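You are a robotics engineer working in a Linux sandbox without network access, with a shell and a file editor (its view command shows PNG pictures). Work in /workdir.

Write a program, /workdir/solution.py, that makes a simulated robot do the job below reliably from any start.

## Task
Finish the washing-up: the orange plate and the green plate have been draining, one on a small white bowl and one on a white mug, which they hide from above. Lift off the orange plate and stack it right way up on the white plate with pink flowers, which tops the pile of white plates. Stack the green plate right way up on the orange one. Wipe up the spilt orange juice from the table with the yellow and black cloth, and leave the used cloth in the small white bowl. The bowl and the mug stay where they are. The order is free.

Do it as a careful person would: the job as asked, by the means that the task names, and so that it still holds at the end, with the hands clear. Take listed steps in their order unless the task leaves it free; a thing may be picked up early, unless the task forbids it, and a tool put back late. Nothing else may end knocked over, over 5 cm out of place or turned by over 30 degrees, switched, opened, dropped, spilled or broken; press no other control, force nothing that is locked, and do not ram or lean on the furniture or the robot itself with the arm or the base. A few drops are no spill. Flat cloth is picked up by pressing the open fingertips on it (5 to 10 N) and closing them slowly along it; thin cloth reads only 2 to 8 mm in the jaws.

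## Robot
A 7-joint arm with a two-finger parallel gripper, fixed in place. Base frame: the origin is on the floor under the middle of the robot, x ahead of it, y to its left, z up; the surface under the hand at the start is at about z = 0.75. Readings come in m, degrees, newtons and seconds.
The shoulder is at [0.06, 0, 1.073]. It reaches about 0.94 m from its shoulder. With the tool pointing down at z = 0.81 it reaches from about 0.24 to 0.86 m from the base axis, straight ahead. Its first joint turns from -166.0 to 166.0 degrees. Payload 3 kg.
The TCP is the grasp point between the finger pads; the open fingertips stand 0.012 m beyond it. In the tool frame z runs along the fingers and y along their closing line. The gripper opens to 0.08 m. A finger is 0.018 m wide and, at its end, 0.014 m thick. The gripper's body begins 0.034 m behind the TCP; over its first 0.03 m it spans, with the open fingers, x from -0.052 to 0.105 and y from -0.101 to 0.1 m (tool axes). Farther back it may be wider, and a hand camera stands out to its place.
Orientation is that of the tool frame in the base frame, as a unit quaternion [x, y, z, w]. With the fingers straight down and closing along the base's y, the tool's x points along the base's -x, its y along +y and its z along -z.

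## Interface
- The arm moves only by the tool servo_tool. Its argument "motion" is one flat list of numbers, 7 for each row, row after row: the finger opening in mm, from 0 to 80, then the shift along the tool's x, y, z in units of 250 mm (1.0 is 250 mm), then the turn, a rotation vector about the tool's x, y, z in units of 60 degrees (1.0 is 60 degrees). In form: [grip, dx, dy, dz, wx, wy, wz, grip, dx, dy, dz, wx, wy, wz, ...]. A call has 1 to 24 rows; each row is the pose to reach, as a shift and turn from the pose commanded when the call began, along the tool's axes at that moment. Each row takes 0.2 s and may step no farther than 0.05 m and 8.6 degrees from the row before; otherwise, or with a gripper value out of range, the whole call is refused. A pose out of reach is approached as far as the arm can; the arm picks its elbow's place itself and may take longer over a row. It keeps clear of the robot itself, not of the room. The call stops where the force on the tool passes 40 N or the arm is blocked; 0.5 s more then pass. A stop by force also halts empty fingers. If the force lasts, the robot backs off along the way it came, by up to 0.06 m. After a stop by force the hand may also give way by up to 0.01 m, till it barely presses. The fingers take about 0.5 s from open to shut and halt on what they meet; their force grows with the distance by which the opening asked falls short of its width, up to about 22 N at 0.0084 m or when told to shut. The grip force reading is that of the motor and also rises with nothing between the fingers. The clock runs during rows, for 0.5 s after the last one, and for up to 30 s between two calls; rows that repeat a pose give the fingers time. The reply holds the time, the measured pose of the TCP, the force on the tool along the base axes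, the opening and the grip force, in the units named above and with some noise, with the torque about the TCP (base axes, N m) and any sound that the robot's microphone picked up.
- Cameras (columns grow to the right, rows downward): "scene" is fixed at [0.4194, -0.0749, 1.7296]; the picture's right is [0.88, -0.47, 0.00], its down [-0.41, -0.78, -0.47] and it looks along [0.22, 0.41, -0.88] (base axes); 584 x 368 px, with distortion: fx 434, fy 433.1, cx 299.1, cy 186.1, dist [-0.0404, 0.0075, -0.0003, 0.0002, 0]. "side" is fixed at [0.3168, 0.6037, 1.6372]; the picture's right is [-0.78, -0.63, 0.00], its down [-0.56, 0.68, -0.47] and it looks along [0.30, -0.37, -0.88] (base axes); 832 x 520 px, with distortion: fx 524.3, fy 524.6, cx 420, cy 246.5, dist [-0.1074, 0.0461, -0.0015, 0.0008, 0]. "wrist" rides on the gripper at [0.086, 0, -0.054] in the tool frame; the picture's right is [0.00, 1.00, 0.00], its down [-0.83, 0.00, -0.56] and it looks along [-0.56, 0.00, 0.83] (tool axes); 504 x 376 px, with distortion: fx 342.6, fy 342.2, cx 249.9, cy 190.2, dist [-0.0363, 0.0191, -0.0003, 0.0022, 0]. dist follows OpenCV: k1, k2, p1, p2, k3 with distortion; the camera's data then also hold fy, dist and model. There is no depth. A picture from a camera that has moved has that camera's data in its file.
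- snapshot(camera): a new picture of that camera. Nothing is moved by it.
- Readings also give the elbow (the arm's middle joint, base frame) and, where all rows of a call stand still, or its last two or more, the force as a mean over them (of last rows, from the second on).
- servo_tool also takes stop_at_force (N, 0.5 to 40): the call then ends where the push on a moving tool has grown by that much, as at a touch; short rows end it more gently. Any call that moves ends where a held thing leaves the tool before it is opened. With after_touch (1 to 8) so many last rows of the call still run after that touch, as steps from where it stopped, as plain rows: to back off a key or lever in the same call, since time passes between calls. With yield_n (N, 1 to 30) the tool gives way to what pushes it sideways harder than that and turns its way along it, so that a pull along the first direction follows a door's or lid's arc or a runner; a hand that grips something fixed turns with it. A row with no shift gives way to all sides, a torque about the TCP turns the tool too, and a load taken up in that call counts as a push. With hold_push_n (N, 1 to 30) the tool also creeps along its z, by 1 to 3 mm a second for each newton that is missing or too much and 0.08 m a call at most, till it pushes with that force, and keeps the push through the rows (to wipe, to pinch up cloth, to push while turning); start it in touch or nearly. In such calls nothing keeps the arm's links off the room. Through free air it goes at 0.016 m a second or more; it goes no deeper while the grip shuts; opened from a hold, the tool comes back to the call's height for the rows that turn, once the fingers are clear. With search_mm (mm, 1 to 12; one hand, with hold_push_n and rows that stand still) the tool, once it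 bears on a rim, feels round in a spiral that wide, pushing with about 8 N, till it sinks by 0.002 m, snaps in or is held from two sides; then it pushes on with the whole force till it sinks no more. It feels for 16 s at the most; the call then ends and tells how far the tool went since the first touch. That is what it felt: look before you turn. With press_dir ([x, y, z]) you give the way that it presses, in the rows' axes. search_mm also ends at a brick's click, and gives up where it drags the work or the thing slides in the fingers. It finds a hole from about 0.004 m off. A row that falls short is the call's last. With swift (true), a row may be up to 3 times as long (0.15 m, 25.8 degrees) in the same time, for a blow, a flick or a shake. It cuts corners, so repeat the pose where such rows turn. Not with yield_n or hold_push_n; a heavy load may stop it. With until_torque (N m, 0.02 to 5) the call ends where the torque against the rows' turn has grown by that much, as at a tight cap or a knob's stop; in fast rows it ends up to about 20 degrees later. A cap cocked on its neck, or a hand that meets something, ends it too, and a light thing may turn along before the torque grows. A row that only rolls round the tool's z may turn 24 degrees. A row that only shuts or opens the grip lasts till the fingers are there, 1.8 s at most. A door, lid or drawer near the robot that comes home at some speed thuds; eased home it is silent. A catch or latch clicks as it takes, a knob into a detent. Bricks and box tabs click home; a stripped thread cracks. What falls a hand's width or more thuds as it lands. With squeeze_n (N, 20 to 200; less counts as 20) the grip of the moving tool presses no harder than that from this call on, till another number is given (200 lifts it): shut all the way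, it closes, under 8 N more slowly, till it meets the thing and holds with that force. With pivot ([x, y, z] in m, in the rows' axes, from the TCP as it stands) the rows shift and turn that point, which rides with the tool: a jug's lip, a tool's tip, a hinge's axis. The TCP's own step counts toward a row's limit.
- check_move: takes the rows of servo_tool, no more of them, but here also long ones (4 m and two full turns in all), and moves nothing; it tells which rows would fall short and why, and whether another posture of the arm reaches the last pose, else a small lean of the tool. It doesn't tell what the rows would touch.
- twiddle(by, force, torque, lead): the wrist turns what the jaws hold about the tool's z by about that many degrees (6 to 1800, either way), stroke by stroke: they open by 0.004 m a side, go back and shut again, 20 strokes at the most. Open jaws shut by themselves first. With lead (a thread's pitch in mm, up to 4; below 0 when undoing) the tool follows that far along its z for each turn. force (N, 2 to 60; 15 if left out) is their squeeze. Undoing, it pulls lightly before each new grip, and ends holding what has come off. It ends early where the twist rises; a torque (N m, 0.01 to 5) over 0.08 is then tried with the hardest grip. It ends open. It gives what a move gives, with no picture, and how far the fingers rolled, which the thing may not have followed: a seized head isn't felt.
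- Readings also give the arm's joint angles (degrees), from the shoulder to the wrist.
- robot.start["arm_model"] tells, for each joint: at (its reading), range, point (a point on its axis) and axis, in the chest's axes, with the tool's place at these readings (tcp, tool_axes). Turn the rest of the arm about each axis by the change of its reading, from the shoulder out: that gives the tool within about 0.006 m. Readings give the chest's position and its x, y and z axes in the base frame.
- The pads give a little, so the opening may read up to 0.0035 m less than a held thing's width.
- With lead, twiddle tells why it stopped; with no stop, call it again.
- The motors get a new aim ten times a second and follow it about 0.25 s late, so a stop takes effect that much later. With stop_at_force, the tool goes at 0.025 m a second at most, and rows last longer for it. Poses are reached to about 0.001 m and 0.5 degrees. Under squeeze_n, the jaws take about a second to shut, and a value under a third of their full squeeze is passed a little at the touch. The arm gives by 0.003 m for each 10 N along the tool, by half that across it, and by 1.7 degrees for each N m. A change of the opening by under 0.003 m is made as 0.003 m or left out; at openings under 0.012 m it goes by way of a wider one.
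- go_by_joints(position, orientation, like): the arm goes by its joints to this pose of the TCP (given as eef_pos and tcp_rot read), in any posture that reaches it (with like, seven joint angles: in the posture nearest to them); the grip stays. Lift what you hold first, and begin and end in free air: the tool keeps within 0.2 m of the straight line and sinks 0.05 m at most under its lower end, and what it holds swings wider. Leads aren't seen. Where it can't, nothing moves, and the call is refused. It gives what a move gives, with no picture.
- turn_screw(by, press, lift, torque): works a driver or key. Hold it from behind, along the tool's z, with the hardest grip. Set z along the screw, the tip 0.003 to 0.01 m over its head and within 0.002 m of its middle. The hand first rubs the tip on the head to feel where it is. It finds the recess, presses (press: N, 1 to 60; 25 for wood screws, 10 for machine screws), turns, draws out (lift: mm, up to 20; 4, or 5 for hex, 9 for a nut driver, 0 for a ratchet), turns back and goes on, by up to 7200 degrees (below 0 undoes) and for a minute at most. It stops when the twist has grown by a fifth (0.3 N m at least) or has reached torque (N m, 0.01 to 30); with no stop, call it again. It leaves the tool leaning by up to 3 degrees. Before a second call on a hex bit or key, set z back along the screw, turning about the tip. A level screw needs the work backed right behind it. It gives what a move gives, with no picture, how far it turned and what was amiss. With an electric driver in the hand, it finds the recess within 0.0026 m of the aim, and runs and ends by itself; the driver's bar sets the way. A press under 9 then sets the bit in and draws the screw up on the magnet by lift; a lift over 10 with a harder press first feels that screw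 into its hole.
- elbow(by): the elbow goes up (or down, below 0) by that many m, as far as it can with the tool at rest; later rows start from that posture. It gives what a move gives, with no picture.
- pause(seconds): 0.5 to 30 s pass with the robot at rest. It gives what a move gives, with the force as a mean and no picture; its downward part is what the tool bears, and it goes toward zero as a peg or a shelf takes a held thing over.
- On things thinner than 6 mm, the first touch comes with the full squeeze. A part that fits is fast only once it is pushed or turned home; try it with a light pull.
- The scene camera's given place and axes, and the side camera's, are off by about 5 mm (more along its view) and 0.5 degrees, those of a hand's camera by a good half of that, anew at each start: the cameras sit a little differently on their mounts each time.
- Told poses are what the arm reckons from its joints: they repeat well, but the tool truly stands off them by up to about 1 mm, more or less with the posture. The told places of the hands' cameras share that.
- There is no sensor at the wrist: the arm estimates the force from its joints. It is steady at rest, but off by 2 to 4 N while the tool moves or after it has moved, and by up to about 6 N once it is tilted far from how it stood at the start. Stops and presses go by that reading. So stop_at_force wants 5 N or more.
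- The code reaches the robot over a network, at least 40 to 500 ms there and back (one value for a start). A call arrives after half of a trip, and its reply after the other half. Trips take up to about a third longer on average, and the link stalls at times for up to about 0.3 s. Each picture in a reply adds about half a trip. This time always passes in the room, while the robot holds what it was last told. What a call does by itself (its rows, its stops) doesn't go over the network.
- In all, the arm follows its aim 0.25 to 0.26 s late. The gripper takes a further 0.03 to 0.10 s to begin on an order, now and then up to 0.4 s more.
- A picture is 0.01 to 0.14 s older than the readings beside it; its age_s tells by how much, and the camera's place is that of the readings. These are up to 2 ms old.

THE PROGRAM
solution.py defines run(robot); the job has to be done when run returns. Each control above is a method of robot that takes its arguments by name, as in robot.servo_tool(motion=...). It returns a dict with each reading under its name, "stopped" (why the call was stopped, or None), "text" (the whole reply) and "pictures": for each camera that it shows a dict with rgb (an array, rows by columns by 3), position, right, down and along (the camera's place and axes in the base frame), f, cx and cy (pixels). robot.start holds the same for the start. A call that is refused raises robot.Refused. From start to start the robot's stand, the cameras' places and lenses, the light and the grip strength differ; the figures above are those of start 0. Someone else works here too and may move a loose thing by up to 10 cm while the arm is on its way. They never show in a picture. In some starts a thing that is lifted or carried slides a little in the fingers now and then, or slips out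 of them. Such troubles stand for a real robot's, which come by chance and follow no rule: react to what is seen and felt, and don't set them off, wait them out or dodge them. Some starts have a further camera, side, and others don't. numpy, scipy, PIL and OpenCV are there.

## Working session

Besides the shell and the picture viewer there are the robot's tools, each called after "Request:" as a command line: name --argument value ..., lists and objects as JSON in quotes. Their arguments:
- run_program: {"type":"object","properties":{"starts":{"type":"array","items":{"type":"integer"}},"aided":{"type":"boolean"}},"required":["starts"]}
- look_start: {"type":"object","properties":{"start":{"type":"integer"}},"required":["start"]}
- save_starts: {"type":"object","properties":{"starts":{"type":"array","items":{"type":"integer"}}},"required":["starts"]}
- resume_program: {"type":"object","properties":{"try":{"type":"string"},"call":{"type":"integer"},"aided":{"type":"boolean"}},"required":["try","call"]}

Start 0 reads:
t: 0.0
eef_pos: [0.387, -0.111, 0.9938]
tcp_rot: [0.0, 1.0, 0.0, 0.0]
contact_force: [0.0, 0.0, 0.0]
wrist_torque: [0.0, 0.0, 0.0]
finger_gap: 0.0801
finger_force: 0.0
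joint angles: [-17.7, -30.3, -1.1, 160.8, -0.7, 49.5, -18.1]
elbow: [-0.025, 0.0248, 1.387]
chest position: [0.0002, -0.0001, 1.0731]
chest axes: [[1.0, -0.0002, 0.0], [0.0002, 1.0, 0.0], [0.0, 0.0, 1.0]]
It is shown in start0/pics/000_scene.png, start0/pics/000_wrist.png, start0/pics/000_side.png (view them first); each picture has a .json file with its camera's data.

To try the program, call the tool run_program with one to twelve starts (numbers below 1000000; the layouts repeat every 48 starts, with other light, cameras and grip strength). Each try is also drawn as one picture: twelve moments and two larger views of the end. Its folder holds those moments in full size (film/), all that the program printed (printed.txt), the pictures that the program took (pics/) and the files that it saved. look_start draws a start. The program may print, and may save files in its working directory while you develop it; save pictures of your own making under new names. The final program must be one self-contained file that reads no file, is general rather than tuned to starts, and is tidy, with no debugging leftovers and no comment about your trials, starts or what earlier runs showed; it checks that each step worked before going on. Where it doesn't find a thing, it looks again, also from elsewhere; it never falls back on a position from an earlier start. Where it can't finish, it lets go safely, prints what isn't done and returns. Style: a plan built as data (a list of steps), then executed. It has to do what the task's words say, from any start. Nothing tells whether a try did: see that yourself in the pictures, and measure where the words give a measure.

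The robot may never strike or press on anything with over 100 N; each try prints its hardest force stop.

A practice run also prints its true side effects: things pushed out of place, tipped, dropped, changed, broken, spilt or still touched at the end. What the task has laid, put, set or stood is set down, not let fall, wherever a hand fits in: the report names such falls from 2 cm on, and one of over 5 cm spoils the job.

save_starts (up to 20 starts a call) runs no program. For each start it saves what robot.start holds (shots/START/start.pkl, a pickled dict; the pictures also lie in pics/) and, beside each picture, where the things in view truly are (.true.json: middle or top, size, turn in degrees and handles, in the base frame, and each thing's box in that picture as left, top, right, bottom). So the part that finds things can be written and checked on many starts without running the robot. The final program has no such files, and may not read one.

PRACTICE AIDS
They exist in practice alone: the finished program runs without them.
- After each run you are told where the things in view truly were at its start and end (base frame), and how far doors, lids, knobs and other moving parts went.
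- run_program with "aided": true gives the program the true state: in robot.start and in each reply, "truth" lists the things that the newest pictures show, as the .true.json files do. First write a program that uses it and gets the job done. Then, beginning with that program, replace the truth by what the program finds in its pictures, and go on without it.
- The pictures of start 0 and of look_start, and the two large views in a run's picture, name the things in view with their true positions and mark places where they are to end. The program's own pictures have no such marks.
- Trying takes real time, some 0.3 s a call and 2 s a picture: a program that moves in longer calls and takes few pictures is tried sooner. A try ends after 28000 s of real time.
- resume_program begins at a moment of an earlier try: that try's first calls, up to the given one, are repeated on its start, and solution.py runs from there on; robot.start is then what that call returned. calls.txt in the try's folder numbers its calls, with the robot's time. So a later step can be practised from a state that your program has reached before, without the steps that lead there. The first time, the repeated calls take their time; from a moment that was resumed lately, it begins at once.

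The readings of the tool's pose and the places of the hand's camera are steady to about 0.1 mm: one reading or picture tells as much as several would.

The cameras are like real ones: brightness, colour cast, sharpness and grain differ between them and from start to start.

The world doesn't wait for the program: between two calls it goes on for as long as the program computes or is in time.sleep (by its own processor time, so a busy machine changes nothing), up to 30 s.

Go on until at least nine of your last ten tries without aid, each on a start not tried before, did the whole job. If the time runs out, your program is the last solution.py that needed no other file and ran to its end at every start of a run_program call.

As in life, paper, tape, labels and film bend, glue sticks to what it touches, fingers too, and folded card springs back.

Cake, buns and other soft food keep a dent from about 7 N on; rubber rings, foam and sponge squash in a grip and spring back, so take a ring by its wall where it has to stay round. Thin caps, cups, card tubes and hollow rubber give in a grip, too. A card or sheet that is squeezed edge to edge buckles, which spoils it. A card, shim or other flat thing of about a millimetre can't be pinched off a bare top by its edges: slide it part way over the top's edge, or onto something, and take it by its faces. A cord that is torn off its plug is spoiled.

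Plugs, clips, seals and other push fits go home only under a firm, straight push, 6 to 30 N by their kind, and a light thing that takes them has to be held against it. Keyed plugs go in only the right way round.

```bash
cd /workdir; ls -laR . | head -50; cat start0/pics/*.json; nproc; free -g; python3 -c "import cv2, numpy, scipy, sys; print(cv2.__version__, numpy.__version__, scipy.__version__, sys.version)"
```

```text
.:
total 16
drwxr-xr-x  4 agent agent 4096 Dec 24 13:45 .
drwxr-xr-x 22 root  root  4096 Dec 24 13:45 ..
drwxr-xr-x  2 agent agent 4096 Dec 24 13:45 pics
drwxr-xr-x  3 agent agent 4096 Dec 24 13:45 start0

./pics:
total 8
drwxr-xr-x 2 agent agent 4096 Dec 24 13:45 .
drwxr-xr-x 4 agent agent 4096 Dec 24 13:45 ..

./start0:
total 12
drwxr-xr-x 3 agent agent 4096 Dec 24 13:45 .
drwxr-xr-x 4 agent agent 4096 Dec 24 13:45 ..
drwxr-xr-x 2 agent agent 4096 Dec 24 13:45 pics

./start0/pics:
total 1120
drwxr-xr-x 2 agent agent   4096 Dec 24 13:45 .
drwxr-xr-x 3 agent agent   4096 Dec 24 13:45 ..
-rw-r--r-- 1 agent agent    277 Jan  1  1970 000_scene.json
-rw-r--r-- 1 agent agent 297992 Jan  1  1970 000_scene.png
-rw-r--r-- 1 agent agent    278 Jan  1  1970 000_side.json
-rw-r--r-- 1 agent agent 597666 Jan  1  1970 000_side.png
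-rw-r--r-- 1 agent agent    274 Jan  1  1970 000_wrist.json
-rw-r--r-- 1 agent agent 227336 Jan  1  1970 000_wrist.png
{"position": [0.4194, -0.0749, 1.7296], "right": [0.8839, -0.4677, 0.0], "down": [-0.4132, -0.7809, -0.4684], "along": [0.2191, 0.414, -0.8835], "f": 434.0, "cx": 299.1, "cy": 186.1, "fy": 433.1, "dist": [-0.0404, 0.0075, -0.0003, 0.0002, 0], "model": "radial", "age_s": 0.108}{"position": [0.3168, 0.6037, 1.6372], "right": [-0.7759, -0.6308, 0.0], "down": [-0.5559, 0.6837, -0.4728], "along": [0.2983, -0.3669, -0.8812], "f": 524.3, "cx": 420.0, "cy": 246.5, "fy": 524.6, "dist": [-0.1074, 0.0461, -0.0015, 0.0008, 0], "model": "radial", "age_s": 0.064}{"position": [0.2998, -0.1122, 1.047], "right": [-0.0008, 1.0, 0.0009], "down": [0.8282, 0.0002, 0.5604], "along": [0.5604, 0.0012, -0.8282], "f": 342.6, "cx": 249.9, "cy": 190.2, "fy": 342.2, "dist": [-0.0363, 0.0191, -0.0003, 0.0022, 0], "model": "radial", "age_s": 0.026}2
               total        used        free      shared  buff/cache   available
Mem:               3           0           3           0           0           3
Swap:              0           0           0
4.12.0 2.3.5 1.16.1 3.13.15 (main, Aug  5 2026, 12:25:43) [GCC 15.3.0]
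```

View /workdir/start0/pics/000_scene.png

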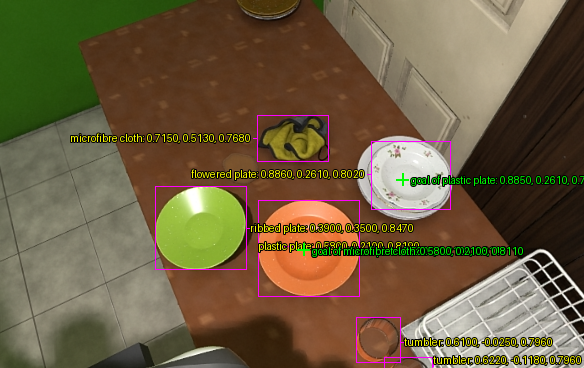

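View /workdir/start0/pics/000_wrist.png

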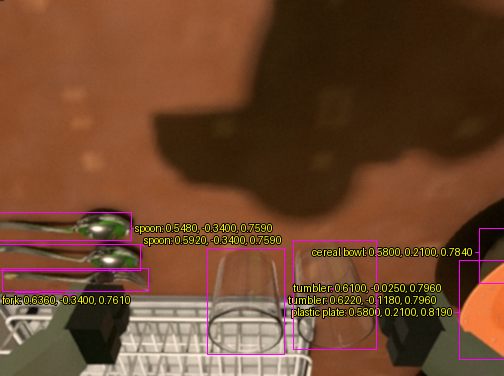

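View /workdir/start0/pics/000_side.png

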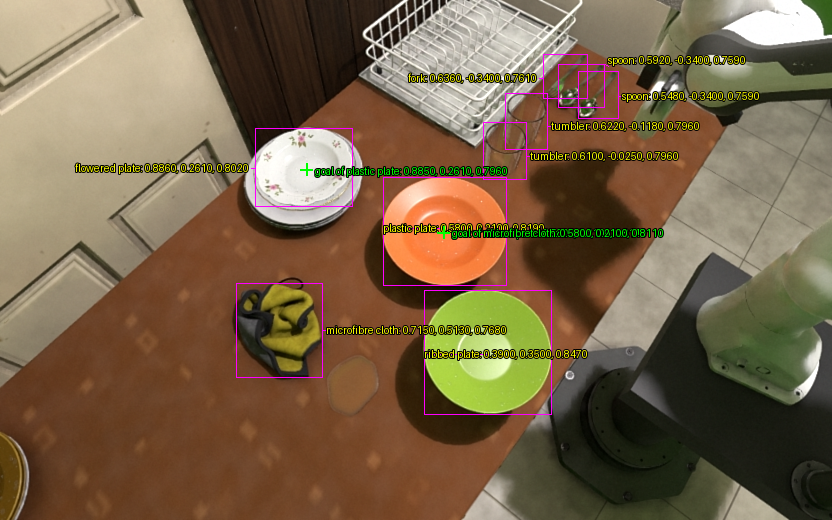

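Request:
save_starts --starts '[0,1,2,3,4,5,6,7,8,9,10,11,12,13,14,15,16,17,18,19]'

```text
shots/0: start.pkl, pics/000_scene.true.json, pics/000_wrist.true.json, pics/000_side.true.json
shots/1: start.pkl, pics/000_scene.true.json, pics/000_wrist.true.json, pics/000_side.true.json
shots/2: start.pkl, pics/000_scene.true.json, pics/000_wrist.true.json, pics/000_side.true.json
shots/3: start.pkl, pics/000_scene.true.json, pics/000_wrist.true.json, pics/000_side.true.json
shots/4: start.pkl, pics/000_scene.true.json, pics/000_wrist.true.json, pics/000_side.true.json
shots/5: start.pkl, pics/000_scene.true.json, pics/000_wrist.true.json, pics/000_side.true.json
shots/6: start.pkl, pics/000_scene.true.json, pics/000_wrist.true.json, pics/000_side.true.json
shots/7: start.pkl, pics/000_scene.true.json, pics/000_wrist.true.json, pics/000_side.true.json
shots/8: start.pkl, pics/000_scene.true.json, pics/000_wrist.true.json, pics/000_side.true.json
shots/9: start.pkl, pics/000_scene.true.json, pics/000_wrist.true.json, pics/000_side.true.json
shots/10: start.pkl, pics/000_scene.true.json, pics/000_wrist.true.json, pics/000_side.true.json
shots/11: start.pkl, pics/000_scene.true.json, pics/000_wrist.true.json, pics/000_side.true.json
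shots/12: start.pkl, pics/000_scene.true.json, pics/000_wrist.true.json, pics/000_side.true.json
shots/13: start.pkl, pics/000_scene.true.json, pics/000_wrist.true.json, pics/000_side.true.json
shots/14: start.pkl, pics/000_scene.true.json, pics/000_wrist.true.json, pics/000_side.true.json
shots/15: start.pkl, pics/000_scene.true.json, pics/000_wrist.true.json, pics/000_side.true.json
shots/16: start.pkl, pics/000_scene.true.json, pics/000_wrist.true.json, pics/000_side.true.json
shots/17: start.pkl, pics/000_scene.true.json, pics/000_wrist.true.json, pics/000_side.true.json
shots/18: start.pkl, pics/000_scene.true.json, pics/000_wrist.true.json, pics/000_side.true.json
shots/19: start.pkl, pics/000_scene.true.json, pics/000_wrist.true.json, pics/000_side.true.json
```

```bash
cd /workdir; ls -R shots | head -40; cat shots/0/pics/*.true.json; python3 -c "
import pickle
d=pickle.load(open('shots/0/start.pkl','rb'))
for k,v in d.items():
    if k!='pictures': print(k, v)
for k,v in d['pictures'].items(): print(k, {a:(b if a!='rgb' else b.shape) for a,b in v.items()})
"
```

```text
shots:
0
1
10
11
12
13
14
15
16
17
18
19
2
3
4
5
6
7
8
9

shots/0:
pics
start.pkl

shots/0/pics:
000_scene.json
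000_scene.png
000_scene.true.json
000_side.json
000_side.png
000_side.true.json
000_wrist.json
000_wrist.png
000_wrist.true.json

shots/1:
pics
start.pkl
{"time_s": 0.0, "things": [{"name": "plastic plate", "centre": [0.58, 0.21, 0.819], "size": [0.221, 0.221, 0.035], "yaw": -90.0, "tilt": 0, "foot_top_z": [0.802, 0.837], "box": [258, 200, 359, 296]}, {"name": "flowered plate", "centre": [0.886, 0.261, 0.802], "size": [0.19, 0.19, 0.036], "yaw": -90.0, "tilt": 1, "foot_top_z": [0.782, 0.823], "box": [371, 141, 450, 209]}, {"name": "ribbed plate", "centre": [0.39, 0.35, 0.847], "size": [0.196, 0.196, 0.034], "yaw": -90.0, "tilt": 0, "foot_top_z": [0.83, 0.864], "box": [155, 186, 246, 269]}, {"name": "microfibre cloth", "centre": [0.715, 0.513, 0.768], "corners": [[0.799, 0.52, 0.758], [0.64, 0.573, 0.768], [0.607, 0.546, 0.755], [0.706, 0.443, 0.777]], "top_z": 0.8, "own_corners": [[0.607, 0.546, 0.755], [0.715, 0.51, 0.753], [0.763, 0.473, 0.753], [0.717, 0.51, 0.791]], "lies_open": 0.31, "box": [257, 115, 328, 161]}, {"name": "cereal bowl", "centre": [0.58, 0.21, 0.784], "size": [0.15, 0.148, 0.068], "yaw": -90.0, "tilt": 0, "foot_top_z": [0.75, 0.818]}, {"name": "tumbler", "centre": [0.622, -0.118, 0.796], "size": [0.08, 0.078, 0.092], "yaw": -90.0, "tilt": 0, "foot_top_z": [0.75, 0.842], "box": [384, 357, 432, 380]}, {"name": "tumbler", "centre": [0.61, -0.025, 0.796], "size": [0.08, 0.078, 0.092], "yaw": -90.0, "tilt": 0, "foot_top_z": [0.75, 0.842], "box": [356, 317, 400, 362]}, {"name": "spoon", "centre": [0.548, -0.34, 0.759], "size": [0.189, 0.039, 0.018], "yaw": 93.0, "tilt": 0, "foot_top_z": [0.75, 0.768], "handles": [[0.549, -0.366, 0.758]]}, {"name": "spoon", "centre": [0.592, -0.34, 0.759], "size": [0.189, 0.039, 0.018], "yaw": 88.0, "tilt": 0, "foot_top_z":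 [0.75, 0.768], "handles": [[0.591, -0.366, 0.758]]}, {"name": "fork", "centre": [0.636, -0.34, 0.761], "size": [0.195, 0.025, 0.022], "yaw": 92.0, "tilt": 0, "foot_top_z": [0.75, 0.772], "handles": [[0.637, -0.367, 0.757]]}]}{"time_s": 0.0, "things": [{"name": "plastic plate", "centre": [0.58, 0.21, 0.819], "size": [0.221, 0.221, 0.035], "yaw": -90.0, "tilt": 0, "foot_top_z": [0.802, 0.837], "box": [383, 177, 506, 285]}, {"name": "flowered plate", "centre": [0.886, 0.261, 0.802], "size": [0.19, 0.19, 0.036], "yaw": -90.0, "tilt": 1, "foot_top_z": [0.782, 0.823], "box": [255, 128, 352, 206]}, {"name": "ribbed plate", "centre": [0.39, 0.35, 0.847], "size": [0.196, 0.196, 0.034], "yaw": -90.0, "tilt": 0, "foot_top_z": [0.83, 0.864], "box": [424, 290, 551, 414]}, {"name": "microfibre cloth", "centre": [0.715, 0.513, 0.768], "corners": [[0.799, 0.52, 0.758], [0.64, 0.573, 0.768], [0.607, 0.546, 0.755], [0.706, 0.443, 0.777]], "top_z": 0.8, "own_corners": [[0.607, 0.546, 0.755], [0.715, 0.51, 0.753], [0.763, 0.473, 0.753], [0.717, 0.51, 0.791]], "lies_open": 0.31, "box": [236, 283, 322, 377]}, {"name": "cereal bowl", "centre": [0.58, 0.21, 0.784], "size": [0.15, 0.148, 0.068], "yaw": -90.0, "tilt": 0, "foot_top_z": [0.75, 0.818]}, {"name": "tumbler", "centre": [0.622, -0.118, 0.796], "size": [0.08, 0.078, 0.092], "yaw": -90.0, "tilt": 0, "foot_top_z": [0.75, 0.842], "box": [505, 93, 547, 149]}, {"name": "tumbler", "centre": [0.61, -0.025, 0.796], "size": [0.08, 0.078, 0.092], "yaw": -90.0, "tilt": 0, "foot_top_z": [0.75, 0.842], "box": [483, 122, 526, 179]}, {"name": "spoon", "centre": [0.548, -0.34, 0.759], "size": [0.189, 0.039, 0.018], "yaw": 93.0, "tilt": 0, "foot_top_z": [0.75, 0.768], "handles": [[0.549, -0.366, 0.758]], "box": [578, 71, 618, 118]}, {"name": "spoon", "centre":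 [0.592, -0.34, 0.759], "size": [0.189, 0.039, 0.018], "yaw": 88.0, "tilt": 0, "foot_top_z": [0.75, 0.768], "handles": [[0.591, -0.366, 0.758]], "box": [558, 64, 604, 107]}, {"name": "fork", "centre": [0.636, -0.34, 0.761], "size": [0.195, 0.025, 0.022], "yaw": 92.0, "tilt": 0, "foot_top_z": [0.75, 0.772], "handles": [[0.637, -0.367, 0.757]], "box": [543, 54, 587, 98]}]}{"time_s": 0.0, "things": [{"name": "plastic plate", "centre": [0.58, 0.21, 0.819], "size": [0.221, 0.221, 0.035], "yaw": -90.0, "tilt": 0, "foot_top_z": [0.802, 0.837], "box": [459, 260, 507, 359]}, {"name": "flowered plate", "centre": [0.886, 0.261, 0.802], "size": [0.19, 0.19, 0.036], "yaw": -90.0, "tilt": 1, "foot_top_z": [0.782, 0.823]}, {"name": "ribbed plate", "centre": [0.39, 0.35, 0.847], "size": [0.196, 0.196, 0.034], "yaw": -90.0, "tilt": 0, "foot_top_z": [0.83, 0.864]}, {"name": "microfibre cloth", "centre": [0.715, 0.513, 0.768], "corners": [[0.799, 0.52, 0.758], [0.64, 0.573, 0.768], [0.607, 0.546, 0.755], [0.706, 0.443, 0.777]], "top_z": 0.8, "own_corners": [[0.607, 0.546, 0.755], [0.715, 0.51, 0.753], [0.763, 0.473, 0.753], [0.717, 0.51, 0.791]], "lies_open": 0.31}, {"name": "cereal bowl", "centre": [0.58, 0.21, 0.784], "size": [0.15, 0.148, 0.068], "yaw": -90.0, "tilt": 0, "foot_top_z": [0.75, 0.818], "box": [479, 228, 507, 283]}, {"name": "tumbler", "centre": [0.622, -0.118, 0.796], "size": [0.08, 0.078, 0.092], "yaw": -90.0, "tilt": 0, "foot_top_z": [0.75, 0.842], "box": [207, 248, 284, 354]}, {"name": "tumbler", "centre": [0.61, -0.025, 0.796], "size": [0.08, 0.078, 0.092], "yaw": -90.0, "tilt": 0, "foot_top_z": [0.75, 0.842], "box": [293, 240, 376, 349]}, {"name": "spoon", "centre": [0.548, -0.34, 0.759], "size": [0.189, 0.039, 0.018], "yaw": 93.0, "tilt": 0, "foot_top_z": [0.75, 0.768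], "handles": [[0.549, -0.366, 0.758]], "box": [-5, 212, 131, 240]}, {"name": "spoon", "centre": [0.592, -0.34, 0.759], "size": [0.189, 0.039, 0.018], "yaw": 88.0, "tilt": 0, "foot_top_z": [0.75, 0.768], "handles": [[0.591, -0.366, 0.758]], "box": [-5, 244, 140, 270]}, {"name": "fork", "centre": [0.636, -0.34, 0.761], "size": [0.195, 0.025, 0.022], "yaw": 92.0, "tilt": 0, "foot_top_z": [0.75, 0.772], "handles": [[0.637, -0.367, 0.757]], "box": [2, 268, 148, 291]}]}stopped None
text t: 0.0
eef_pos: [0.387, -0.111, 0.9938]
tcp_rot: [0.0, 1.0, 0.0, 0.0]
contact_force: [0.0, 0.0, 0.0]
wrist_torque: [0.0, 0.0, 0.0]
finger_gap: 0.0801
finger_force: 0.0
joint angles: [-17.7, -30.3, -1.1, 160.8, -0.7, 49.5, -18.1]
elbow: [-0.025, 0.0248, 1.387]
chest position: [0.0002, -0.0001, 1.0731]
chest axes: [[1.0, -0.0002, 0.0], [0.0002, 1.0, 0.0], [0.0, 0.0, 1.0]]
t 0.0
eef_pos [0.387, -0.111, 0.9938]
tcp_rot [0.0, 1.0, 0.0, 0.0]
contact_force [0.0, 0.0, 0.0]
wrist_torque [0.0, 0.0, 0.0]
finger_gap 0.0801
finger_force 0.0
joint angles [-17.7, -30.3, -1.1, 160.8, -0.7, 49.5, -18.1]
elbow [-0.025, 0.0248, 1.387]
chest position [0.0002, -0.0001, 1.0731]
chest axes [[1.0, -0.0002, 0.0], [0.0002, 1.0, 0.0], [0.0, 0.0, 1.0]]
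arm_model {'at': [-17.67, -30.3, -1.12, 160.82, -0.73, 49.52, -18.14], 'range': [[-164.0, 164.0], [-99.0, 99.0], [-164.0, 164.0], [6.0, 174.0], [-164.0, 164.0], [-33.0, 179.0], [-209.0, 119.0]], 'point': [[0.06, 0.0, 0.0], [0.06, 0.0, 0.0], [-0.0919, 0.0484, 0.2728], [-0.0245, 0.0252, 0.3144], [0.3034, -0.0834, 0.1277], [0.3034, -0.0834, 0.1277], [0.387, -0.1108, 0.0206]], 'axis': [[0.0, 0.0, 1.0], [0.3036, 0.9528, 0.0], [-0.4807, 0.1532, 0.8634], [0.3195, 0.9475, 0.0098], [0.7223, -0.2369, -0.6497], [0.3117, 0.9502, 0.0001], [-0.0006, 0.0003, -1.0]], 'slides': [False, False, False, False, False, False, False], 'tcp': [0.3869, -0.1108, -0.0794], 'tool_axes': [[-1.0, 0.0003, 0.0006], [0.0003, 1.0, 0.0003], [-0.0006, 0.0003, -1.0]]}
scene {'position': array([ 0.4194, -0.0749,  1.7296]), 'right': array([ 0.8839, -0.4677,  0.    ]), 'down': array([-0.4132, -0.7809, -0.4684]), 'along': array([ 0.2191,  0.414 , -0.8835]), 'f': 434.0, 'cx': 299.1, 'cy': 186.1, 'fy': 433.1, 'dist': array([-0.0404,  0.0075, -0.0003,  0.0002,  0.    ]), 'model': 'radial', 'age_s': 0.108, 'rgb': (368, 584, 3)}
wrist {'position': array([ 0.2998, -0.1122,  1.047 ]), 'right': array([-8.e-04,  1.e+00,  9.e-04]), 'down': array([8.282e-01, 2.000e-04, 5.604e-01]), 'along': array([ 0.5604,  0.0012, -0.8282]), 'f': 342.6, 'cx': 249.9, 'cy': 190.2, 'fy': 342.2, 'dist': array([-0.0363,  0.0191, -0.0003,  0.0022,  0.    ]), 'model': 'radial', 'age_s': 0.026, 'rgb': (376, 504, 3)}
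side {'position': array([0.3168, 0.6037, 1.6372]), 'right': array([-0.7759, -0.6308,  0.    ]), 'down': array([-0.5559,  0.6837, -0.4728]), 'along': array([ 0.2983, -0.3669, -0.8812]), 'f': 524.3, 'cx': 420.0, 'cy': 246.5, 'fy': 524.6, 'dist': array([-0.1074,  0.0461, -0.0015,  0.0008,  0.    ]), 'model': 'radial', 'age_s': 0.064, 'rgb': (520, 832, 3)}
```

Request:
save_starts --starts '[20,21,22,23,24,25,26,27,28,29,30,31,32,33,34,35]'

```text
shots/20: start.pkl, pics/000_scene.true.json, pics/000_wrist.true.json, pics/000_side.true.json
shots/21: start.pkl, pics/000_scene.true.json, pics/000_wrist.true.json, pics/000_side.true.json
shots/22: start.pkl, pics/000_scene.true.json, pics/000_wrist.true.json, pics/000_side.true.json
shots/23: start.pkl, pics/000_scene.true.json, pics/000_wrist.true.json, pics/000_side.true.json
shots/24: start.pkl, pics/000_scene.true.json, pics/000_wrist.true.json, pics/000_side.true.json
shots/25: start.pkl, pics/000_scene.true.json, pics/000_wrist.true.json, pics/000_side.true.json
shots/26: start.pkl, pics/000_scene.true.json, pics/000_wrist.true.json, pics/000_side.true.json
shots/27: start.pkl, pics/000_scene.true.json, pics/000_wrist.true.json, pics/000_side.true.json
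shots/28: start.pkl, pics/000_scene.true.json, pics/000_wrist.true.json, pics/000_side.true.json
shots/29: start.pkl, pics/000_scene.true.json, pics/000_wrist.true.json, pics/000_side.true.json
shots/30: start.pkl, pics/000_scene.true.json, pics/000_wrist.true.json, pics/000_side.true.json
shots/31: start.pkl, pics/000_scene.true.json, pics/000_wrist.true.json, pics/000_side.true.json
shots/32: start.pkl, pics/000_scene.true.json, pics/000_wrist.true.json, pics/000_side.true.json
shots/33: start.pkl, pics/000_scene.true.json, pics/000_wrist.true.json, pics/000_side.true.json
shots/34: start.pkl, pics/000_scene.true.json, pics/000_wrist.true.json, pics/000_side.true.json
shots/35: start.pkl, pics/000_scene.true.json, pics/000_wrist.true.json, pics/000_side.true.json
```

```bash
cd /workdir; mkdir -p dev; cat > dev/ov.py <<'E'
import pickle, json, glob, os, numpy as np, cv2
ids=sorted(int(x) for x in os.listdir('shots'))
ims=[]
for i in ids:
    d=pickle.load(open(f'shots/{i}/start.pkl','rb'))
    t=json.load(open(f'shots/{i}/pics/000_scene.true.json'))
    print(i, list(d['pictures']), d['eef_pos'], d['pictures']['scene']['rgb'].shape, np.round(d['pictures']['scene']['position'],2), d['chest position'])
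    for th in t['things']:
        if th['name'] in('spoon','fork'): continue
        print('   ',th['name'],th['centre'],th.get('size'),th.get('yaw'),th.get('tilt'),th.get('foot_top_z'),th.get('top_z'),th.get('lies_open'))
    im=cv2.resize(d['pictures']['scene']['rgb'][...,::-1].copy(),(584,368))
    cv2.putText(im,str(i),(5,25),0,0.9,(255,255,255),2)
    ims.append(im)
while len(ims)%9: ims.append(ims[0]*0)
for k in range(len(ims)//9):
    cv2.imwrite(f'dev/ov{k}.png',np.vstack([np.hstack(ims[9*k+3*r:9*k+3*r+3]) for r in range(3)]))
E
python3 dev/ov.py | head -130
```

```text
0 ['scene', 'wrist', 'side'] [0.387, -0.111, 0.9938] (368, 584, 3) [ 0.42 -0.07  1.73] [0.0002, -0.0001, 1.0731]
    plastic plate [0.58, 0.21, 0.819] [0.221, 0.221, 0.035] -90.0 0 [0.802, 0.837] None None
    flowered plate [0.886, 0.261, 0.802] [0.19, 0.19, 0.036] -90.0 1 [0.782, 0.823] None None
    ribbed plate [0.39, 0.35, 0.847] [0.196, 0.196, 0.034] -90.0 0 [0.83, 0.864] None None
    microfibre cloth [0.715, 0.513, 0.768] None None None None 0.8 0.31
    cereal bowl [0.58, 0.21, 0.784] [0.15, 0.148, 0.068] -90.0 0 [0.75, 0.818] None None
    tumbler [0.622, -0.118, 0.796] [0.08, 0.078, 0.092] -90.0 0 [0.75, 0.842] None None
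    tumbler [0.61, -0.025, 0.796] [0.08, 0.078, 0.092] -90.0 0 [0.75, 0.842] None None
1 ['scene', 'wrist', 'side'] [0.3951, 0.0988, 1.0747] (368, 584, 3) [0.55 0.21 1.78] [-0.0, -0.0001, 1.073]
    plastic plate [0.58, 0.11, 0.819] [0.221, 0.221, 0.035] -90.0 0 [0.802, 0.837] None None
    flowered plate [0.886, 0.161, 0.802] [0.19, 0.19, 0.036] -90.0 1 [0.782, 0.823] None None
    ribbed plate [0.39, 0.25, 0.847] [0.196, 0.196, 0.034] -90.0 0 [0.83, 0.864] None None
    microfibre cloth [0.715, 0.413, 0.768] None None None None 0.8 0.31
    enamel mug [0.39, 0.235, 0.79] [0.118, 0.086, 0.08] -90.0 0 [0.75, 0.83] None None
    tumbler [0.61, -0.125, 0.796] [0.08, 0.078, 0.092] -90.0 0 [0.75, 0.842] None None
2 ['scene', 'wrist', 'side'] [0.4348, 0.2117, 1.0568] (368, 584, 3) [0.95 0.2  1.71] [0.0001, 0.0001, 1.073]
    plastic plate [0.58, 0.16, 0.819] [0.221, 0.221, 0.035] -90.0 0 [0.802, 0.837] None None
    flowered plate [0.886, 0.211, 0.802] [0.19, 0.19, 0.036] -90.0 1 [0.782, 0.823] None None
    ribbed plate [0.39, 0.3, 0.847] [0.196, 0.196, 0.034] -90.0 0 [0.83, 0.864] None None
    microfibre cloth [0.715, 0.463, 0.768] None None None None 0.8 0.31
    enamel mug [0.39, 0.285, 0.79] [0.118, 0.086, 0.08] -90.0 0 [0.75, 0.83] None None
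    tumbler [0.61, -0.075, 0.796] [0.08, 0.078, 0.092] -90.0 0 [0.75, 0.842] None None
3 ['scene', 'wrist', 'side'] [0.3931, -0.1484, 0.9933] (368, 584, 3) [0.34 0.17 1.75] [-0.0, -0.0001, 1.0729]
    plastic plate [0.58, 0.16, 0.819] [0.221, 0.221, 0.035] -90.0 0 [0.802, 0.837] None None
    flowered plate [0.886, 0.211, 0.802] [0.19, 0.19, 0.036] -90.0 1 [0.782, 0.823] None None
    ribbed plate [0.39, 0.3, 0.847] [0.196, 0.196, 0.034] -90.0 0 [0.83, 0.864] None None
    microfibre cloth [0.715, 0.463, 0.768] None None None None 0.8 0.31
    cereal bowl [0.58, 0.16, 0.784] [0.15, 0.148, 0.068] -90.0 0 [0.75, 0.818] None None
    tumbler [0.61, -0.075, 0.796] [0.08, 0.078, 0.092] -90.0 0 [0.75, 0.842] None None
    tumbler [0.622, -0.168, 0.796] [0.08, 0.078, 0.092] -90.0 0 [0.75, 0.842] None None
4 ['scene', 'wrist', 'side'] [0.4306, 0.2731, 1.0645] (368, 584, 3) [0.65 0.39 1.77] [0.0, -0.0, 1.073]
    plastic plate [0.58, 0.21, 0.819] [0.221, 0.221, 0.035] -90.0 0 [0.802, 0.837] None None
    flowered plate [0.886, 0.261, 0.802] [0.19, 0.19, 0.036] -90.0 1 [0.782, 0.823] None None
    ribbed plate [0.39, 0.35, 0.847] [0.196, 0.196, 0.034] -90.0 0 [0.83, 0.864] None None
    microfibre cloth [0.715, 0.513, 0.768] None None None None 0.8 0.31
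    cereal bowl [0.58, 0.21, 0.784] [0.15, 0.148, 0.068] -90.0 0 [0.75, 0.818] None None
    enamel mug [0.39, 0.335, 0.79] [0.118, 0.086, 0.08] -90.0 0 [0.75, 0.83] None None
    tumbler [0.61, -0.025, 0.796] [0.08, 0.078, 0.092] -90.0 0 [0.75, 0.842] None None
5 ['scene', 'wrist', 'side'] [0.2, 0.4206, 1.0863] (368, 584, 3) [ 0.77 -0.04  1.8 ] [0.0, 0.0001, 1.0732]
    plastic plate [0.58, 0.11, 0.819] [0.221, 0.221, 0.035] -90.0 0 [0.802, 0.837] None None
    flowered plate [0.886, 0.161, 0.802] [0.19, 0.19, 0.036] -90.0 1 [0.782, 0.823] None None
    ribbed plate [0.39, 0.25, 0.847] [0.196, 0.196, 0.034] -90.0 0 [0.83, 0.864] None None
    microfibre cloth [0.715, 0.413, 0.768] None None None None 0.8 0.31
    cereal bowl [0.58, 0.11, 0.784] [0.15, 0.148, 0.068] -90.0 0 [0.75, 0.818] None None
    enamel mug [0.39, 0.235, 0.79] [0.118, 0.086, 0.08] -90.0 0 [0.75, 0.83] None None
6 ['scene', 'wrist', 'side'] [0.2246, 0.3333, 1.0567] (368, 584, 3) [ 0.73 -0.01  1.75] [0.0001, -0.0002, 1.0731]
    plastic plate [0.58, 0.16, 0.819] [0.221, 0.221, 0.035] -90.0 0 [0.802, 0.837] None None
    flowered plate [0.886, 0.211, 0.802] [0.19, 0.19, 0.036] -90.0 1 [0.782, 0.823] None None
    ribbed plate [0.39, 0.3, 0.847] [0.196, 0.196, 0.034] -90.0 0 [0.83, 0.864] None None
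    microfibre cloth [0.715, 0.463, 0.768] None None None None 0.8 0.31
    cereal bowl [0.58, 0.16, 0.784] [0.15, 0.148, 0.068] -90.0 0 [0.75, 0.818] None None
    enamel mug [0.39, 0.285, 0.79] [0.118, 0.086, 0.08] -90.0 0 [0.75, 0.83] None None
7 ['scene', 'wrist', 'side'] [0.381, -0.1381, 1.0232] (368, 584, 3) [0.8  0.2  1.77] [-0.0001, 0.0003, 1.0731]
    plastic plate [0.58, 0.16, 0.819] [0.221, 0.221, 0.035] -90.0 0 [0.802, 0.837] None None
    flowered plate [0.886, 0.212, 0.802] [0.19, 0.19, 0.036] -90.0 1 [0.782, 0.823] None None
    ribbed plate [0.39, 0.3, 0.847] [0.196, 0.196, 0.034] -90.0 0 [0.83, 0.864] None None
    microfibre cloth [0.715, 0.464, 0.768] None None None None 0.8 0.31
    cereal bowl [0.58, 0.16, 0.784] [0.15, 0.148, 0.068] -90.0 0 [0.75, 0.818] None None
    tumbler [0.61, -0.075, 0.796] [0.08, 0.078, 0.092] -90.0 0 [0.75, 0.842] None None
    tumbler [0.622, -0.168, 0.796] [0.08, 0.078, 0.092] -90.0 0 [0.75, 0.842] None None
8 ['scene', 'wrist', 'side'] [0.5168, 0.1683, 1.029] (368, 584, 3) [0.79 0.38 1.76] [0.0001, -0.0001, 1.0731]
    plastic plate [0.58, 0.21, 0.819] [0.221, 0.221, 0.035] -90.0 0 [0.802, 0.837] None None
    flowered plate [0.886, 0.261, 0.802] [0.19, 0.19, 0.036] -90.0 1 [0.782, 0.823] None None
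    ribbed plate [0.39, 0.35, 0.847] [0.196, 0.196, 0.034] -90.0 0 [0.83, 0.864] None None
    microfibre cloth [0.715, 0.513, 0.768] None None None None 0.8 0.31
    tumbler [0.61, -0.025, 0.796] [0.08, 0.078, 0.092] -90.0 0 [0.75, 0.842] None None
    enamel mug [0.39, 0.335, 0.79] [0.118, 0.086, 0.08] -90.0 0 [0.75, 0.83] None None
    tumbler [0.622, -0.118, 0.796] [0.08, 0.078, 0.092] -90.0 0 [0.75, 0.842] None None
    lettered plate [0.885, 0.261, 0.794] [0.204, 0.204, 0.035] -90.0 1 [0.774, 0.815] None None
    large soup plate [0.88, 0.27, 0.787] [0.233, 0.233, 0.038] -90.0 1 [0.765, 0.809] None None
9 ['scene', 'wrist', 'side'] [0.4023, 0.2705, 1.0783] (368, 584, 3) [0.67 0.08 2.12] [-0.0001, 0.0001, 1.0729]
    plastic plate [0.58, 0.11, 0.819] [0.221, 0.221, 0.035] -90.0 0 [0.802, 0.837] None None
    flowered plate [0.886, 0.161, 0.802] [0.19, 0.19, 0.036] -90.0 1 [0.782, 0.823] None None
    ribbed plate [0.39, 0.25, 0.847] [0.196, 0.196, 0.034] -90.0 0 [0.83, 0.864] None None
    microfibre cloth [0.715, 0.413, 0.768] None None None None 0.8 0.31
    cereal bowl [0.58, 0.11, 0.784] [0.15, 0.148, 0.068] -90.0 0 [0.75, 0.818] None None
    enamel mug [0.39, 0.235, 0.79] [0.118, 0.086, 0.08] -90.0 0 [0.75, 0.83] None None
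10 ['scene', 'wrist', 'side'] [0.3086, 0.4354, 1.0492] (368, 584, 3) [0.78 0.15 1.76] [-0.0001, -0.0001, 1.073]
    plastic plate [0.58, 0.16, 0.819] [0.221, 0.221, 0.035] -90.0 0 [0.802, 0.837] None None
    flowered plate [0.886, 0.211, 0.802] [0.19, 0.19, 0.036] -90.0 1 [0.782, 0.823] None None
    ribbed plate [0.39, 0.3, 0.847] [0.196, 0.196, 0.034] -90.0 0 [0.83, 0.864] None None
    microfibre cloth [0.715, 0.463, 0.768] None None None None 0.8 0.31
    cereal bowl [0.58, 0.16, 0.784] [0.15, 0.148, 0.068] -90.0 0 [0.75, 0.818] None None
    enamel mug [0.39, 0.285, 0.79] [0.118, 0.086, 0.08] -90.0 0 [0.75, 0.83] None None
11 ['scene', 'wrist', 'side'] [0.4177, 0.2467, 1.0312] (368, 584, 3) [0.65 0.33 1.78] [0.0, -0.0001, 1.0729]
    plastic plate [0.58, 0.16, 0.819] [0.221, 0.221, 0.035] -90.0 0 [0.802, 0.837] None None
    flowered plate [0.886, 0.211, 0.802] [0.19, 0.19, 0.036] -90.0 1 [0.782, 0.823] None None
    ribbed plate [0.39, 0.3, 0.847] [0.196, 0.196, 0.034] -90.0 0 [0.83, 0.864] None None
    microfibre cloth [0.715, 0.463, 0.768] None None None None 0.8 0.31
    enamel mug [0.39, 0.285, 0.79] [0.118, 0.086, 0.08] -90.0 0 [0.75, 0.83] None None
12 ['scene', 'wrist', 'side'] [0.4663, -0.1343, 1.0024] (368, 584, 3) [0.8  0.14 1.79] [0.0, 0.0001, 1.0729]
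    plastic plate [0.58, 0.21, 0.819] [0.221, 0.221, 0.035] -90.0 0 [0.802, 0.837] None None
    flowered plate [0.886, 0.261, 0.802] [0.19, 0.19, 0.036] -90.0 1 [0.782, 0.823] None None
    ribbed plate [0.39, 0.35, 0.847] [0.196, 0.196, 0.034] -90.0 0 [0.83, 0.864] None None
    microfibre cloth [0.715, 0.513, 0.768] None None None None 0.8 0.31
    cereal bowl [0.58, 0.21, 0.784] [0.15, 0.148, 0.068] -90.0 0 [0.75, 0.818] None None
    tumbler [0.622, -0.118, 0.796] [0.08, 0.078, 0.092] -90.0 0 [0.75, 0.842] None None
    tumbler [0.61, -0.025, 0.796] [0.08, 0.078, 0.092] -90.0 0 [0.75, 0.842] None None
    dish rack [0.845, -0.245, 0.815] [0.42, 0.32, 0.125] -90.0 0 [0.753, 0.878] None None
13 ['scene', 'wrist', 'side'] [0.4824, 0.0523, 1.0129] (368, 584, 3) [0.81 0.38 1.74] [-0.0001, 0.0, 1.0729]
    plastic plate [0.58, 0.11, 0.819] [0.221, 0.221, 0.035] -90.0 0 [0.802, 0.837] None None
    flowered plate [0.886, 0.162, 0.802] [0.19, 0.19, 0.036] -90.0 1 [0.782, 0.823] None None
    ribbed plate [0.39, 0.25, 0.847] [0.196, 0.196, 0.034] -90.0 0 [0.83, 0.864] None None
    microfibre cloth [0.715, 0.414, 0.768] None None None None 0.8 0.31
    cereal bowl [0.58, 0.11, 0.784] [0.15, 0.148, 0.068] -90.0 0 [0.75, 0.818] None None
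    enamel mug [0.39, 0.235, 0.79] [0.118, 0.086, 0.08] -90.0 0 [0.75, 0.83] None None
    tumbler [0.61, -0.125, 0.796] [0.08, 0.078, 0.092] -90.0 0 [0.75, 0.842] None None
    tumbler [0.622, -0.218, 0.796] [0.08, 0.078, 0.092] -90.0 0 [0.75, 0.842] None None
14 ['scene', 'wrist', 'side'] [0.4682, -0.0511, 1.0519] (368, 584, 3) [0.56 0.33 1.76] [-0.0001, 0.0, 1.0731]
    plastic plate [0.58, 0.16, 0.819] [0.221, 0.221, 0.035] -90.0 0 [0.802, 0.837] None None
    flowered plate [0.886, 0.212, 0.802] [0.19, 0.19, 0.036] -90.0 1 [0.782, 0.823] None None
    ribbed plate [0.39, 0.3, 0.847] [0.196, 0.196, 0.034] -90.0 0 [0.83, 0.864] None None
    microfibre cloth [0.715, 0.464, 0.768] None None None None 0.8 0.31
    cereal bowl [0.58, 0.16, 0.784] [0.15, 0.148, 0.068] -90.0 0 [0.75, 0.818] None None
    tumbler [0.61, -0.075, 0.796] [0.08, 0.078, 0.092] -90.0 0 [0.75, 0.842] None None
    tumbler [0.622, -0.168, 0.796] [0.08, 0.078, 0.092] -90.0 0 [0.75, 0.842] None None
    enamel mug [0.39, 0.285, 0.79] [0.118, 0.086, 0.08] -90.0 0 [0.75, 0.83] None None
15 ['scene', 'wrist', 'side'] [0.2787, 0.364, 1.003] (368, 584, 3) [0.45 0.33 1.76] [0.0001, -0.0, 1.0731]
    plastic plate [0.58, 0.16, 0.819] [0.221, 0.221, 0.035] -90.0 0 [0.802, 0.837] None None
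    flowered plate [0.886, 0.211, 0.802] [0.19, 0.19, 0.036] -90.0 1 [0.782, 0.823] None None
    ribbed plate [0.39, 0.3, 0.847] [0.196, 0.196, 0.034] -90.0 0 [0.83, 0.864] None None
    microfibre cloth [0.715, 0.463, 0.768] None None None None 0.8 0.31
    cereal bowl [0.58, 0.16, 0.784] [0.15, 0.148, 0.068] -90.0 0 [0.75, 0.818] None None
    enamel mug [0.39, 0.285, 0.79] [0.118, 0.086, 0.08] -90.0 0 [0.75, 0.83] None None
16 ['scene', 'wrist', 'side'] [0.4519, 0.0478, 1.0205] (368, 584, 3) [0.73 0.28 1.76] [-0.0, -0.0, 1.073]
    plastic plate [0.58, 0.21, 0.819] [0.221, 0.221, 0.035] -90.0 0 [0.802, 0.837] None None
    flowered plate [0.886, 0.262, 0.802] [0.19, 0.19, 0.036] -90.0 1 [0.782, 0.823] None None
    ribbed plate [0.39, 0.35, 0.847] [0.196, 0.196, 0.034] -90.0 0 [0.83, 0.864] None None
    microfibre cloth [0.715, 0.514, 0.768] None None None None 0.8 0.31
    tumbler [0.61, -0.025, 0.796] [0.08, 0.078, 0.092] -90.0 0 [0.75, 0.842] None NoneTraceback (most recent call last):
  File "/workdir/dev/ov.py", line 7, in <module>
    print(i, list(d['pictures']), d['eef_pos'], d['pictures']['scene']['rgb'].shape, np.round(d['pictures']['scene']['position'],2), d['chest position'])
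    ~~~~~^^^^^^^^^^^^^^^^^^^^^^^^^^^^^^^^^^^^^^^^^^^^^^^^^^^^^^^^^^^^^^^^^^^^^^^^^^^^^^^^^^^^^^^^^^^^^^^^^^^^^^^^^^^^^^^^^^^^^^^^^^^^^^^^^^^^^^^^^^^^^^^^
BrokenPipeError: [Errno 32] Broken pipe
```

```bash
cd /workdir; python3 dev/ov.py > dev/ov.txt; grep -E "plastic|ribbed|micro|flowered" dev/ov.txt | awk '{print $1,$2,$3,$4,$5}' | sort | uniq -c; grep -E "^[0-9]" dev/ov.txt | cut -c1-100
```

```text
      5 flowered plate [0.886, 0.161, 0.802]
      2 flowered plate [0.886, 0.162, 0.802]
     12 flowered plate [0.886, 0.211, 0.802]
     12 flowered plate [0.886, 0.212, 0.802]
      4 flowered plate [0.886, 0.261, 0.802]
      1 flowered plate [0.886, 0.262, 0.802]
      5 microfibre cloth [0.715, 0.413, 0.768]
      2 microfibre cloth [0.715, 0.414, 0.768]
     12 microfibre cloth [0.715, 0.463, 0.768]
     12 microfibre cloth [0.715, 0.464, 0.768]
      4 microfibre cloth [0.715, 0.513, 0.768]
      1 microfibre cloth [0.715, 0.514, 0.768]
      7 plastic plate [0.58, 0.11, 0.819]
     24 plastic plate [0.58, 0.16, 0.819]
      5 plastic plate [0.58, 0.21, 0.819]
      7 ribbed plate [0.39, 0.25, 0.847]
     24 ribbed plate [0.39, 0.3, 0.847]
      5 ribbed plate [0.39, 0.35, 0.847]
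0 ['scene', 'wrist', 'side'] [0.387, -0.111, 0.9938] (368, 584, 3) [ 0.42 -0.07  1.73] [0.0002, -0.0
1 ['scene', 'wrist', 'side'] [0.3951, 0.0988, 1.0747] (368, 584, 3) [0.55 0.21 1.78] [-0.0, -0.0001,
2 ['scene', 'wrist', 'side'] [0.4348, 0.2117, 1.0568] (368, 584, 3) [0.95 0.2  1.71] [0.0001, 0.0001
3 ['scene', 'wrist', 'side'] [0.3931, -0.1484, 0.9933] (368, 584, 3) [0.34 0.17 1.75] [-0.0, -0.0001
4 ['scene', 'wrist', 'side'] [0.4306, 0.2731, 1.0645] (368, 584, 3) [0.65 0.39 1.77] [0.0, -0.0, 1.0
5 ['scene', 'wrist', 'side'] [0.2, 0.4206, 1.0863] (368, 584, 3) [ 0.77 -0.04  1.8 ] [0.0, 0.0001, 1
6 ['scene', 'wrist', 'side'] [0.2246, 0.3333, 1.0567] (368, 584, 3) [ 0.73 -0.01  1.75] [0.0001, -0.
7 ['scene', 'wrist', 'side'] [0.381, -0.1381, 1.0232] (368, 584, 3) [0.8  0.2  1.77] [-0.0001, 0.000
8 ['scene', 'wrist', 'side'] [0.5168, 0.1683, 1.029] (368, 584, 3) [0.79 0.38 1.76] [0.0001, -0.0001
9 ['scene', 'wrist', 'side'] [0.4023, 0.2705, 1.0783] (368, 584, 3) [0.67 0.08 2.12] [-0.0001, 0.000
10 ['scene', 'wrist', 'side'] [0.3086, 0.4354, 1.0492] (368, 584, 3) [0.78 0.15 1.76] [-0.0001, -0.0
11 ['scene', 'wrist', 'side'] [0.4177, 0.2467, 1.0312] (368, 584, 3) [0.65 0.33 1.78] [0.0, -0.0001,
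12 ['scene', 'wrist', 'side'] [0.4663, -0.1343, 1.0024] (368, 584, 3) [0.8  0.14 1.79] [0.0, 0.0001,
13 ['scene', 'wrist', 'side'] [0.4824, 0.0523, 1.0129] (368, 584, 3) [0.81 0.38 1.74] [-0.0001, 0.0,
14 ['scene', 'wrist', 'side'] [0.4682, -0.0511, 1.0519] (368, 584, 3) [0.56 0.33 1.76] [-0.0001, 0.0
15 ['scene', 'wrist', 'side'] [0.2787, 0.364, 1.003] (368, 584, 3) [0.45 0.33 1.76] [0.0001, -0.0, 1
16 ['scene', 'wrist', 'side'] [0.4519, 0.0478, 1.0205] (368, 584, 3) [0.73 0.28 1.76] [-0.0, -0.0, 1
17 ['scene', 'wrist', 'side'] [0.3488, 0.4382, 1.0322] (368, 584, 3) [0.71 0.27 1.78] [0.0002, -0.0,
18 ['scene', 'wrist', 'side'] [0.4682, -0.1667, 1.025] (368, 584, 3) [0.51 0.18 1.79] [0.0, -0.0, 1.
19 ['scene', 'wrist', 'side'] [0.3962, 0.3873, 1.0596] (368, 584, 3) [0.68 0.04 1.75] [0.0001, -0.00
20 ['scene', 'wrist', 'side'] [0.3838, 0.271, 1.0802] (368, 584, 3) [0.84 0.22 1.75] [-0.0, 0.0001, 
21 ['scene', 'wrist', 'side'] [0.3454, 0.4405, 1.066] (368, 584, 3) [0.72 0.23 1.77] [-0.0002, -0.00
22 ['scene', 'wrist', 'side'] [0.4133, 0.0983, 1.0676] (368, 584, 3) [0.4  0.59 2.06] [0.0001, 0.000
23 ['scene', 'wrist', 'side'] [0.519, 0.1994, 0.9867] (368, 584, 3) [0.72 0.47 1.73] [-0.0, 0.0, 1.0
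24 ['scene', 'wrist', 'side'] [0.3858, 0.1356, 1.0364] (368, 584, 3) [0.73 0.37 1.77] [-0.0, -0.0003
25 ['scene', 'wrist', 'side'] [0.4301, 0.133, 1.0195] (368, 584, 3) [0.81 0.38 1.75] [0.0001, 0.0, 1
26 ['scene', 'wrist', 'side'] [0.3919, 0.122, 1.0809] (368, 584, 3) [0.76 0.31 1.77] [0.0, -0.0001, 
27 ['scene', 'wrist', 'side'] [0.3687, -0.1276, 1.0236] (368, 584, 3) [0.96 0.12 1.72] [-0.0, 0.0001
28 ['scene', 'wrist', 'side'] [0.4465, 0.2153, 1.0558] (368, 584, 3) [0.85 0.27 1.75] [-0.0, -0.0, 1
29 ['scene', 'wrist', 'side'] [0.5032, -0.0092, 1.0664] (368, 584, 3) [0.72 0.37 1.75] [0.0001, -0.0
30 ['scene', 'wrist', 'side'] [0.395, 0.1671, 1.0823] (368, 584, 3) [0.45 0.22 1.76] [-0.0, -0.0001,
31 ['scene', 'wrist', 'side'] [0.385, -0.07, 1.0524] (368, 584, 3) [0.32 0.14 1.72] [0.0001, 0.0, 1.
32 ['scene', 'wrist', 'side'] [0.1784, 0.3321, 1.0797] (368, 584, 3) [ 0.62 -0.    1.78] [0.0001, 0.
33 ['scene', 'wrist', 'side'] [0.4384, 0.2071, 1.0084] (368, 584, 3) [0.96 0.45 2.07] [-0.0001, 0.0,
34 ['scene', 'wrist', 'side'] [0.1978, 0.4477, 1.029] (368, 584, 3) [0.29 0.09 1.76] [0.0002, -0.000
35 ['scene', 'wrist', 'side'] [0.5081, -0.0781, 0.9879] (368, 584, 3) [0.67 0.14 1.78] [-0.0001, -0.
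```

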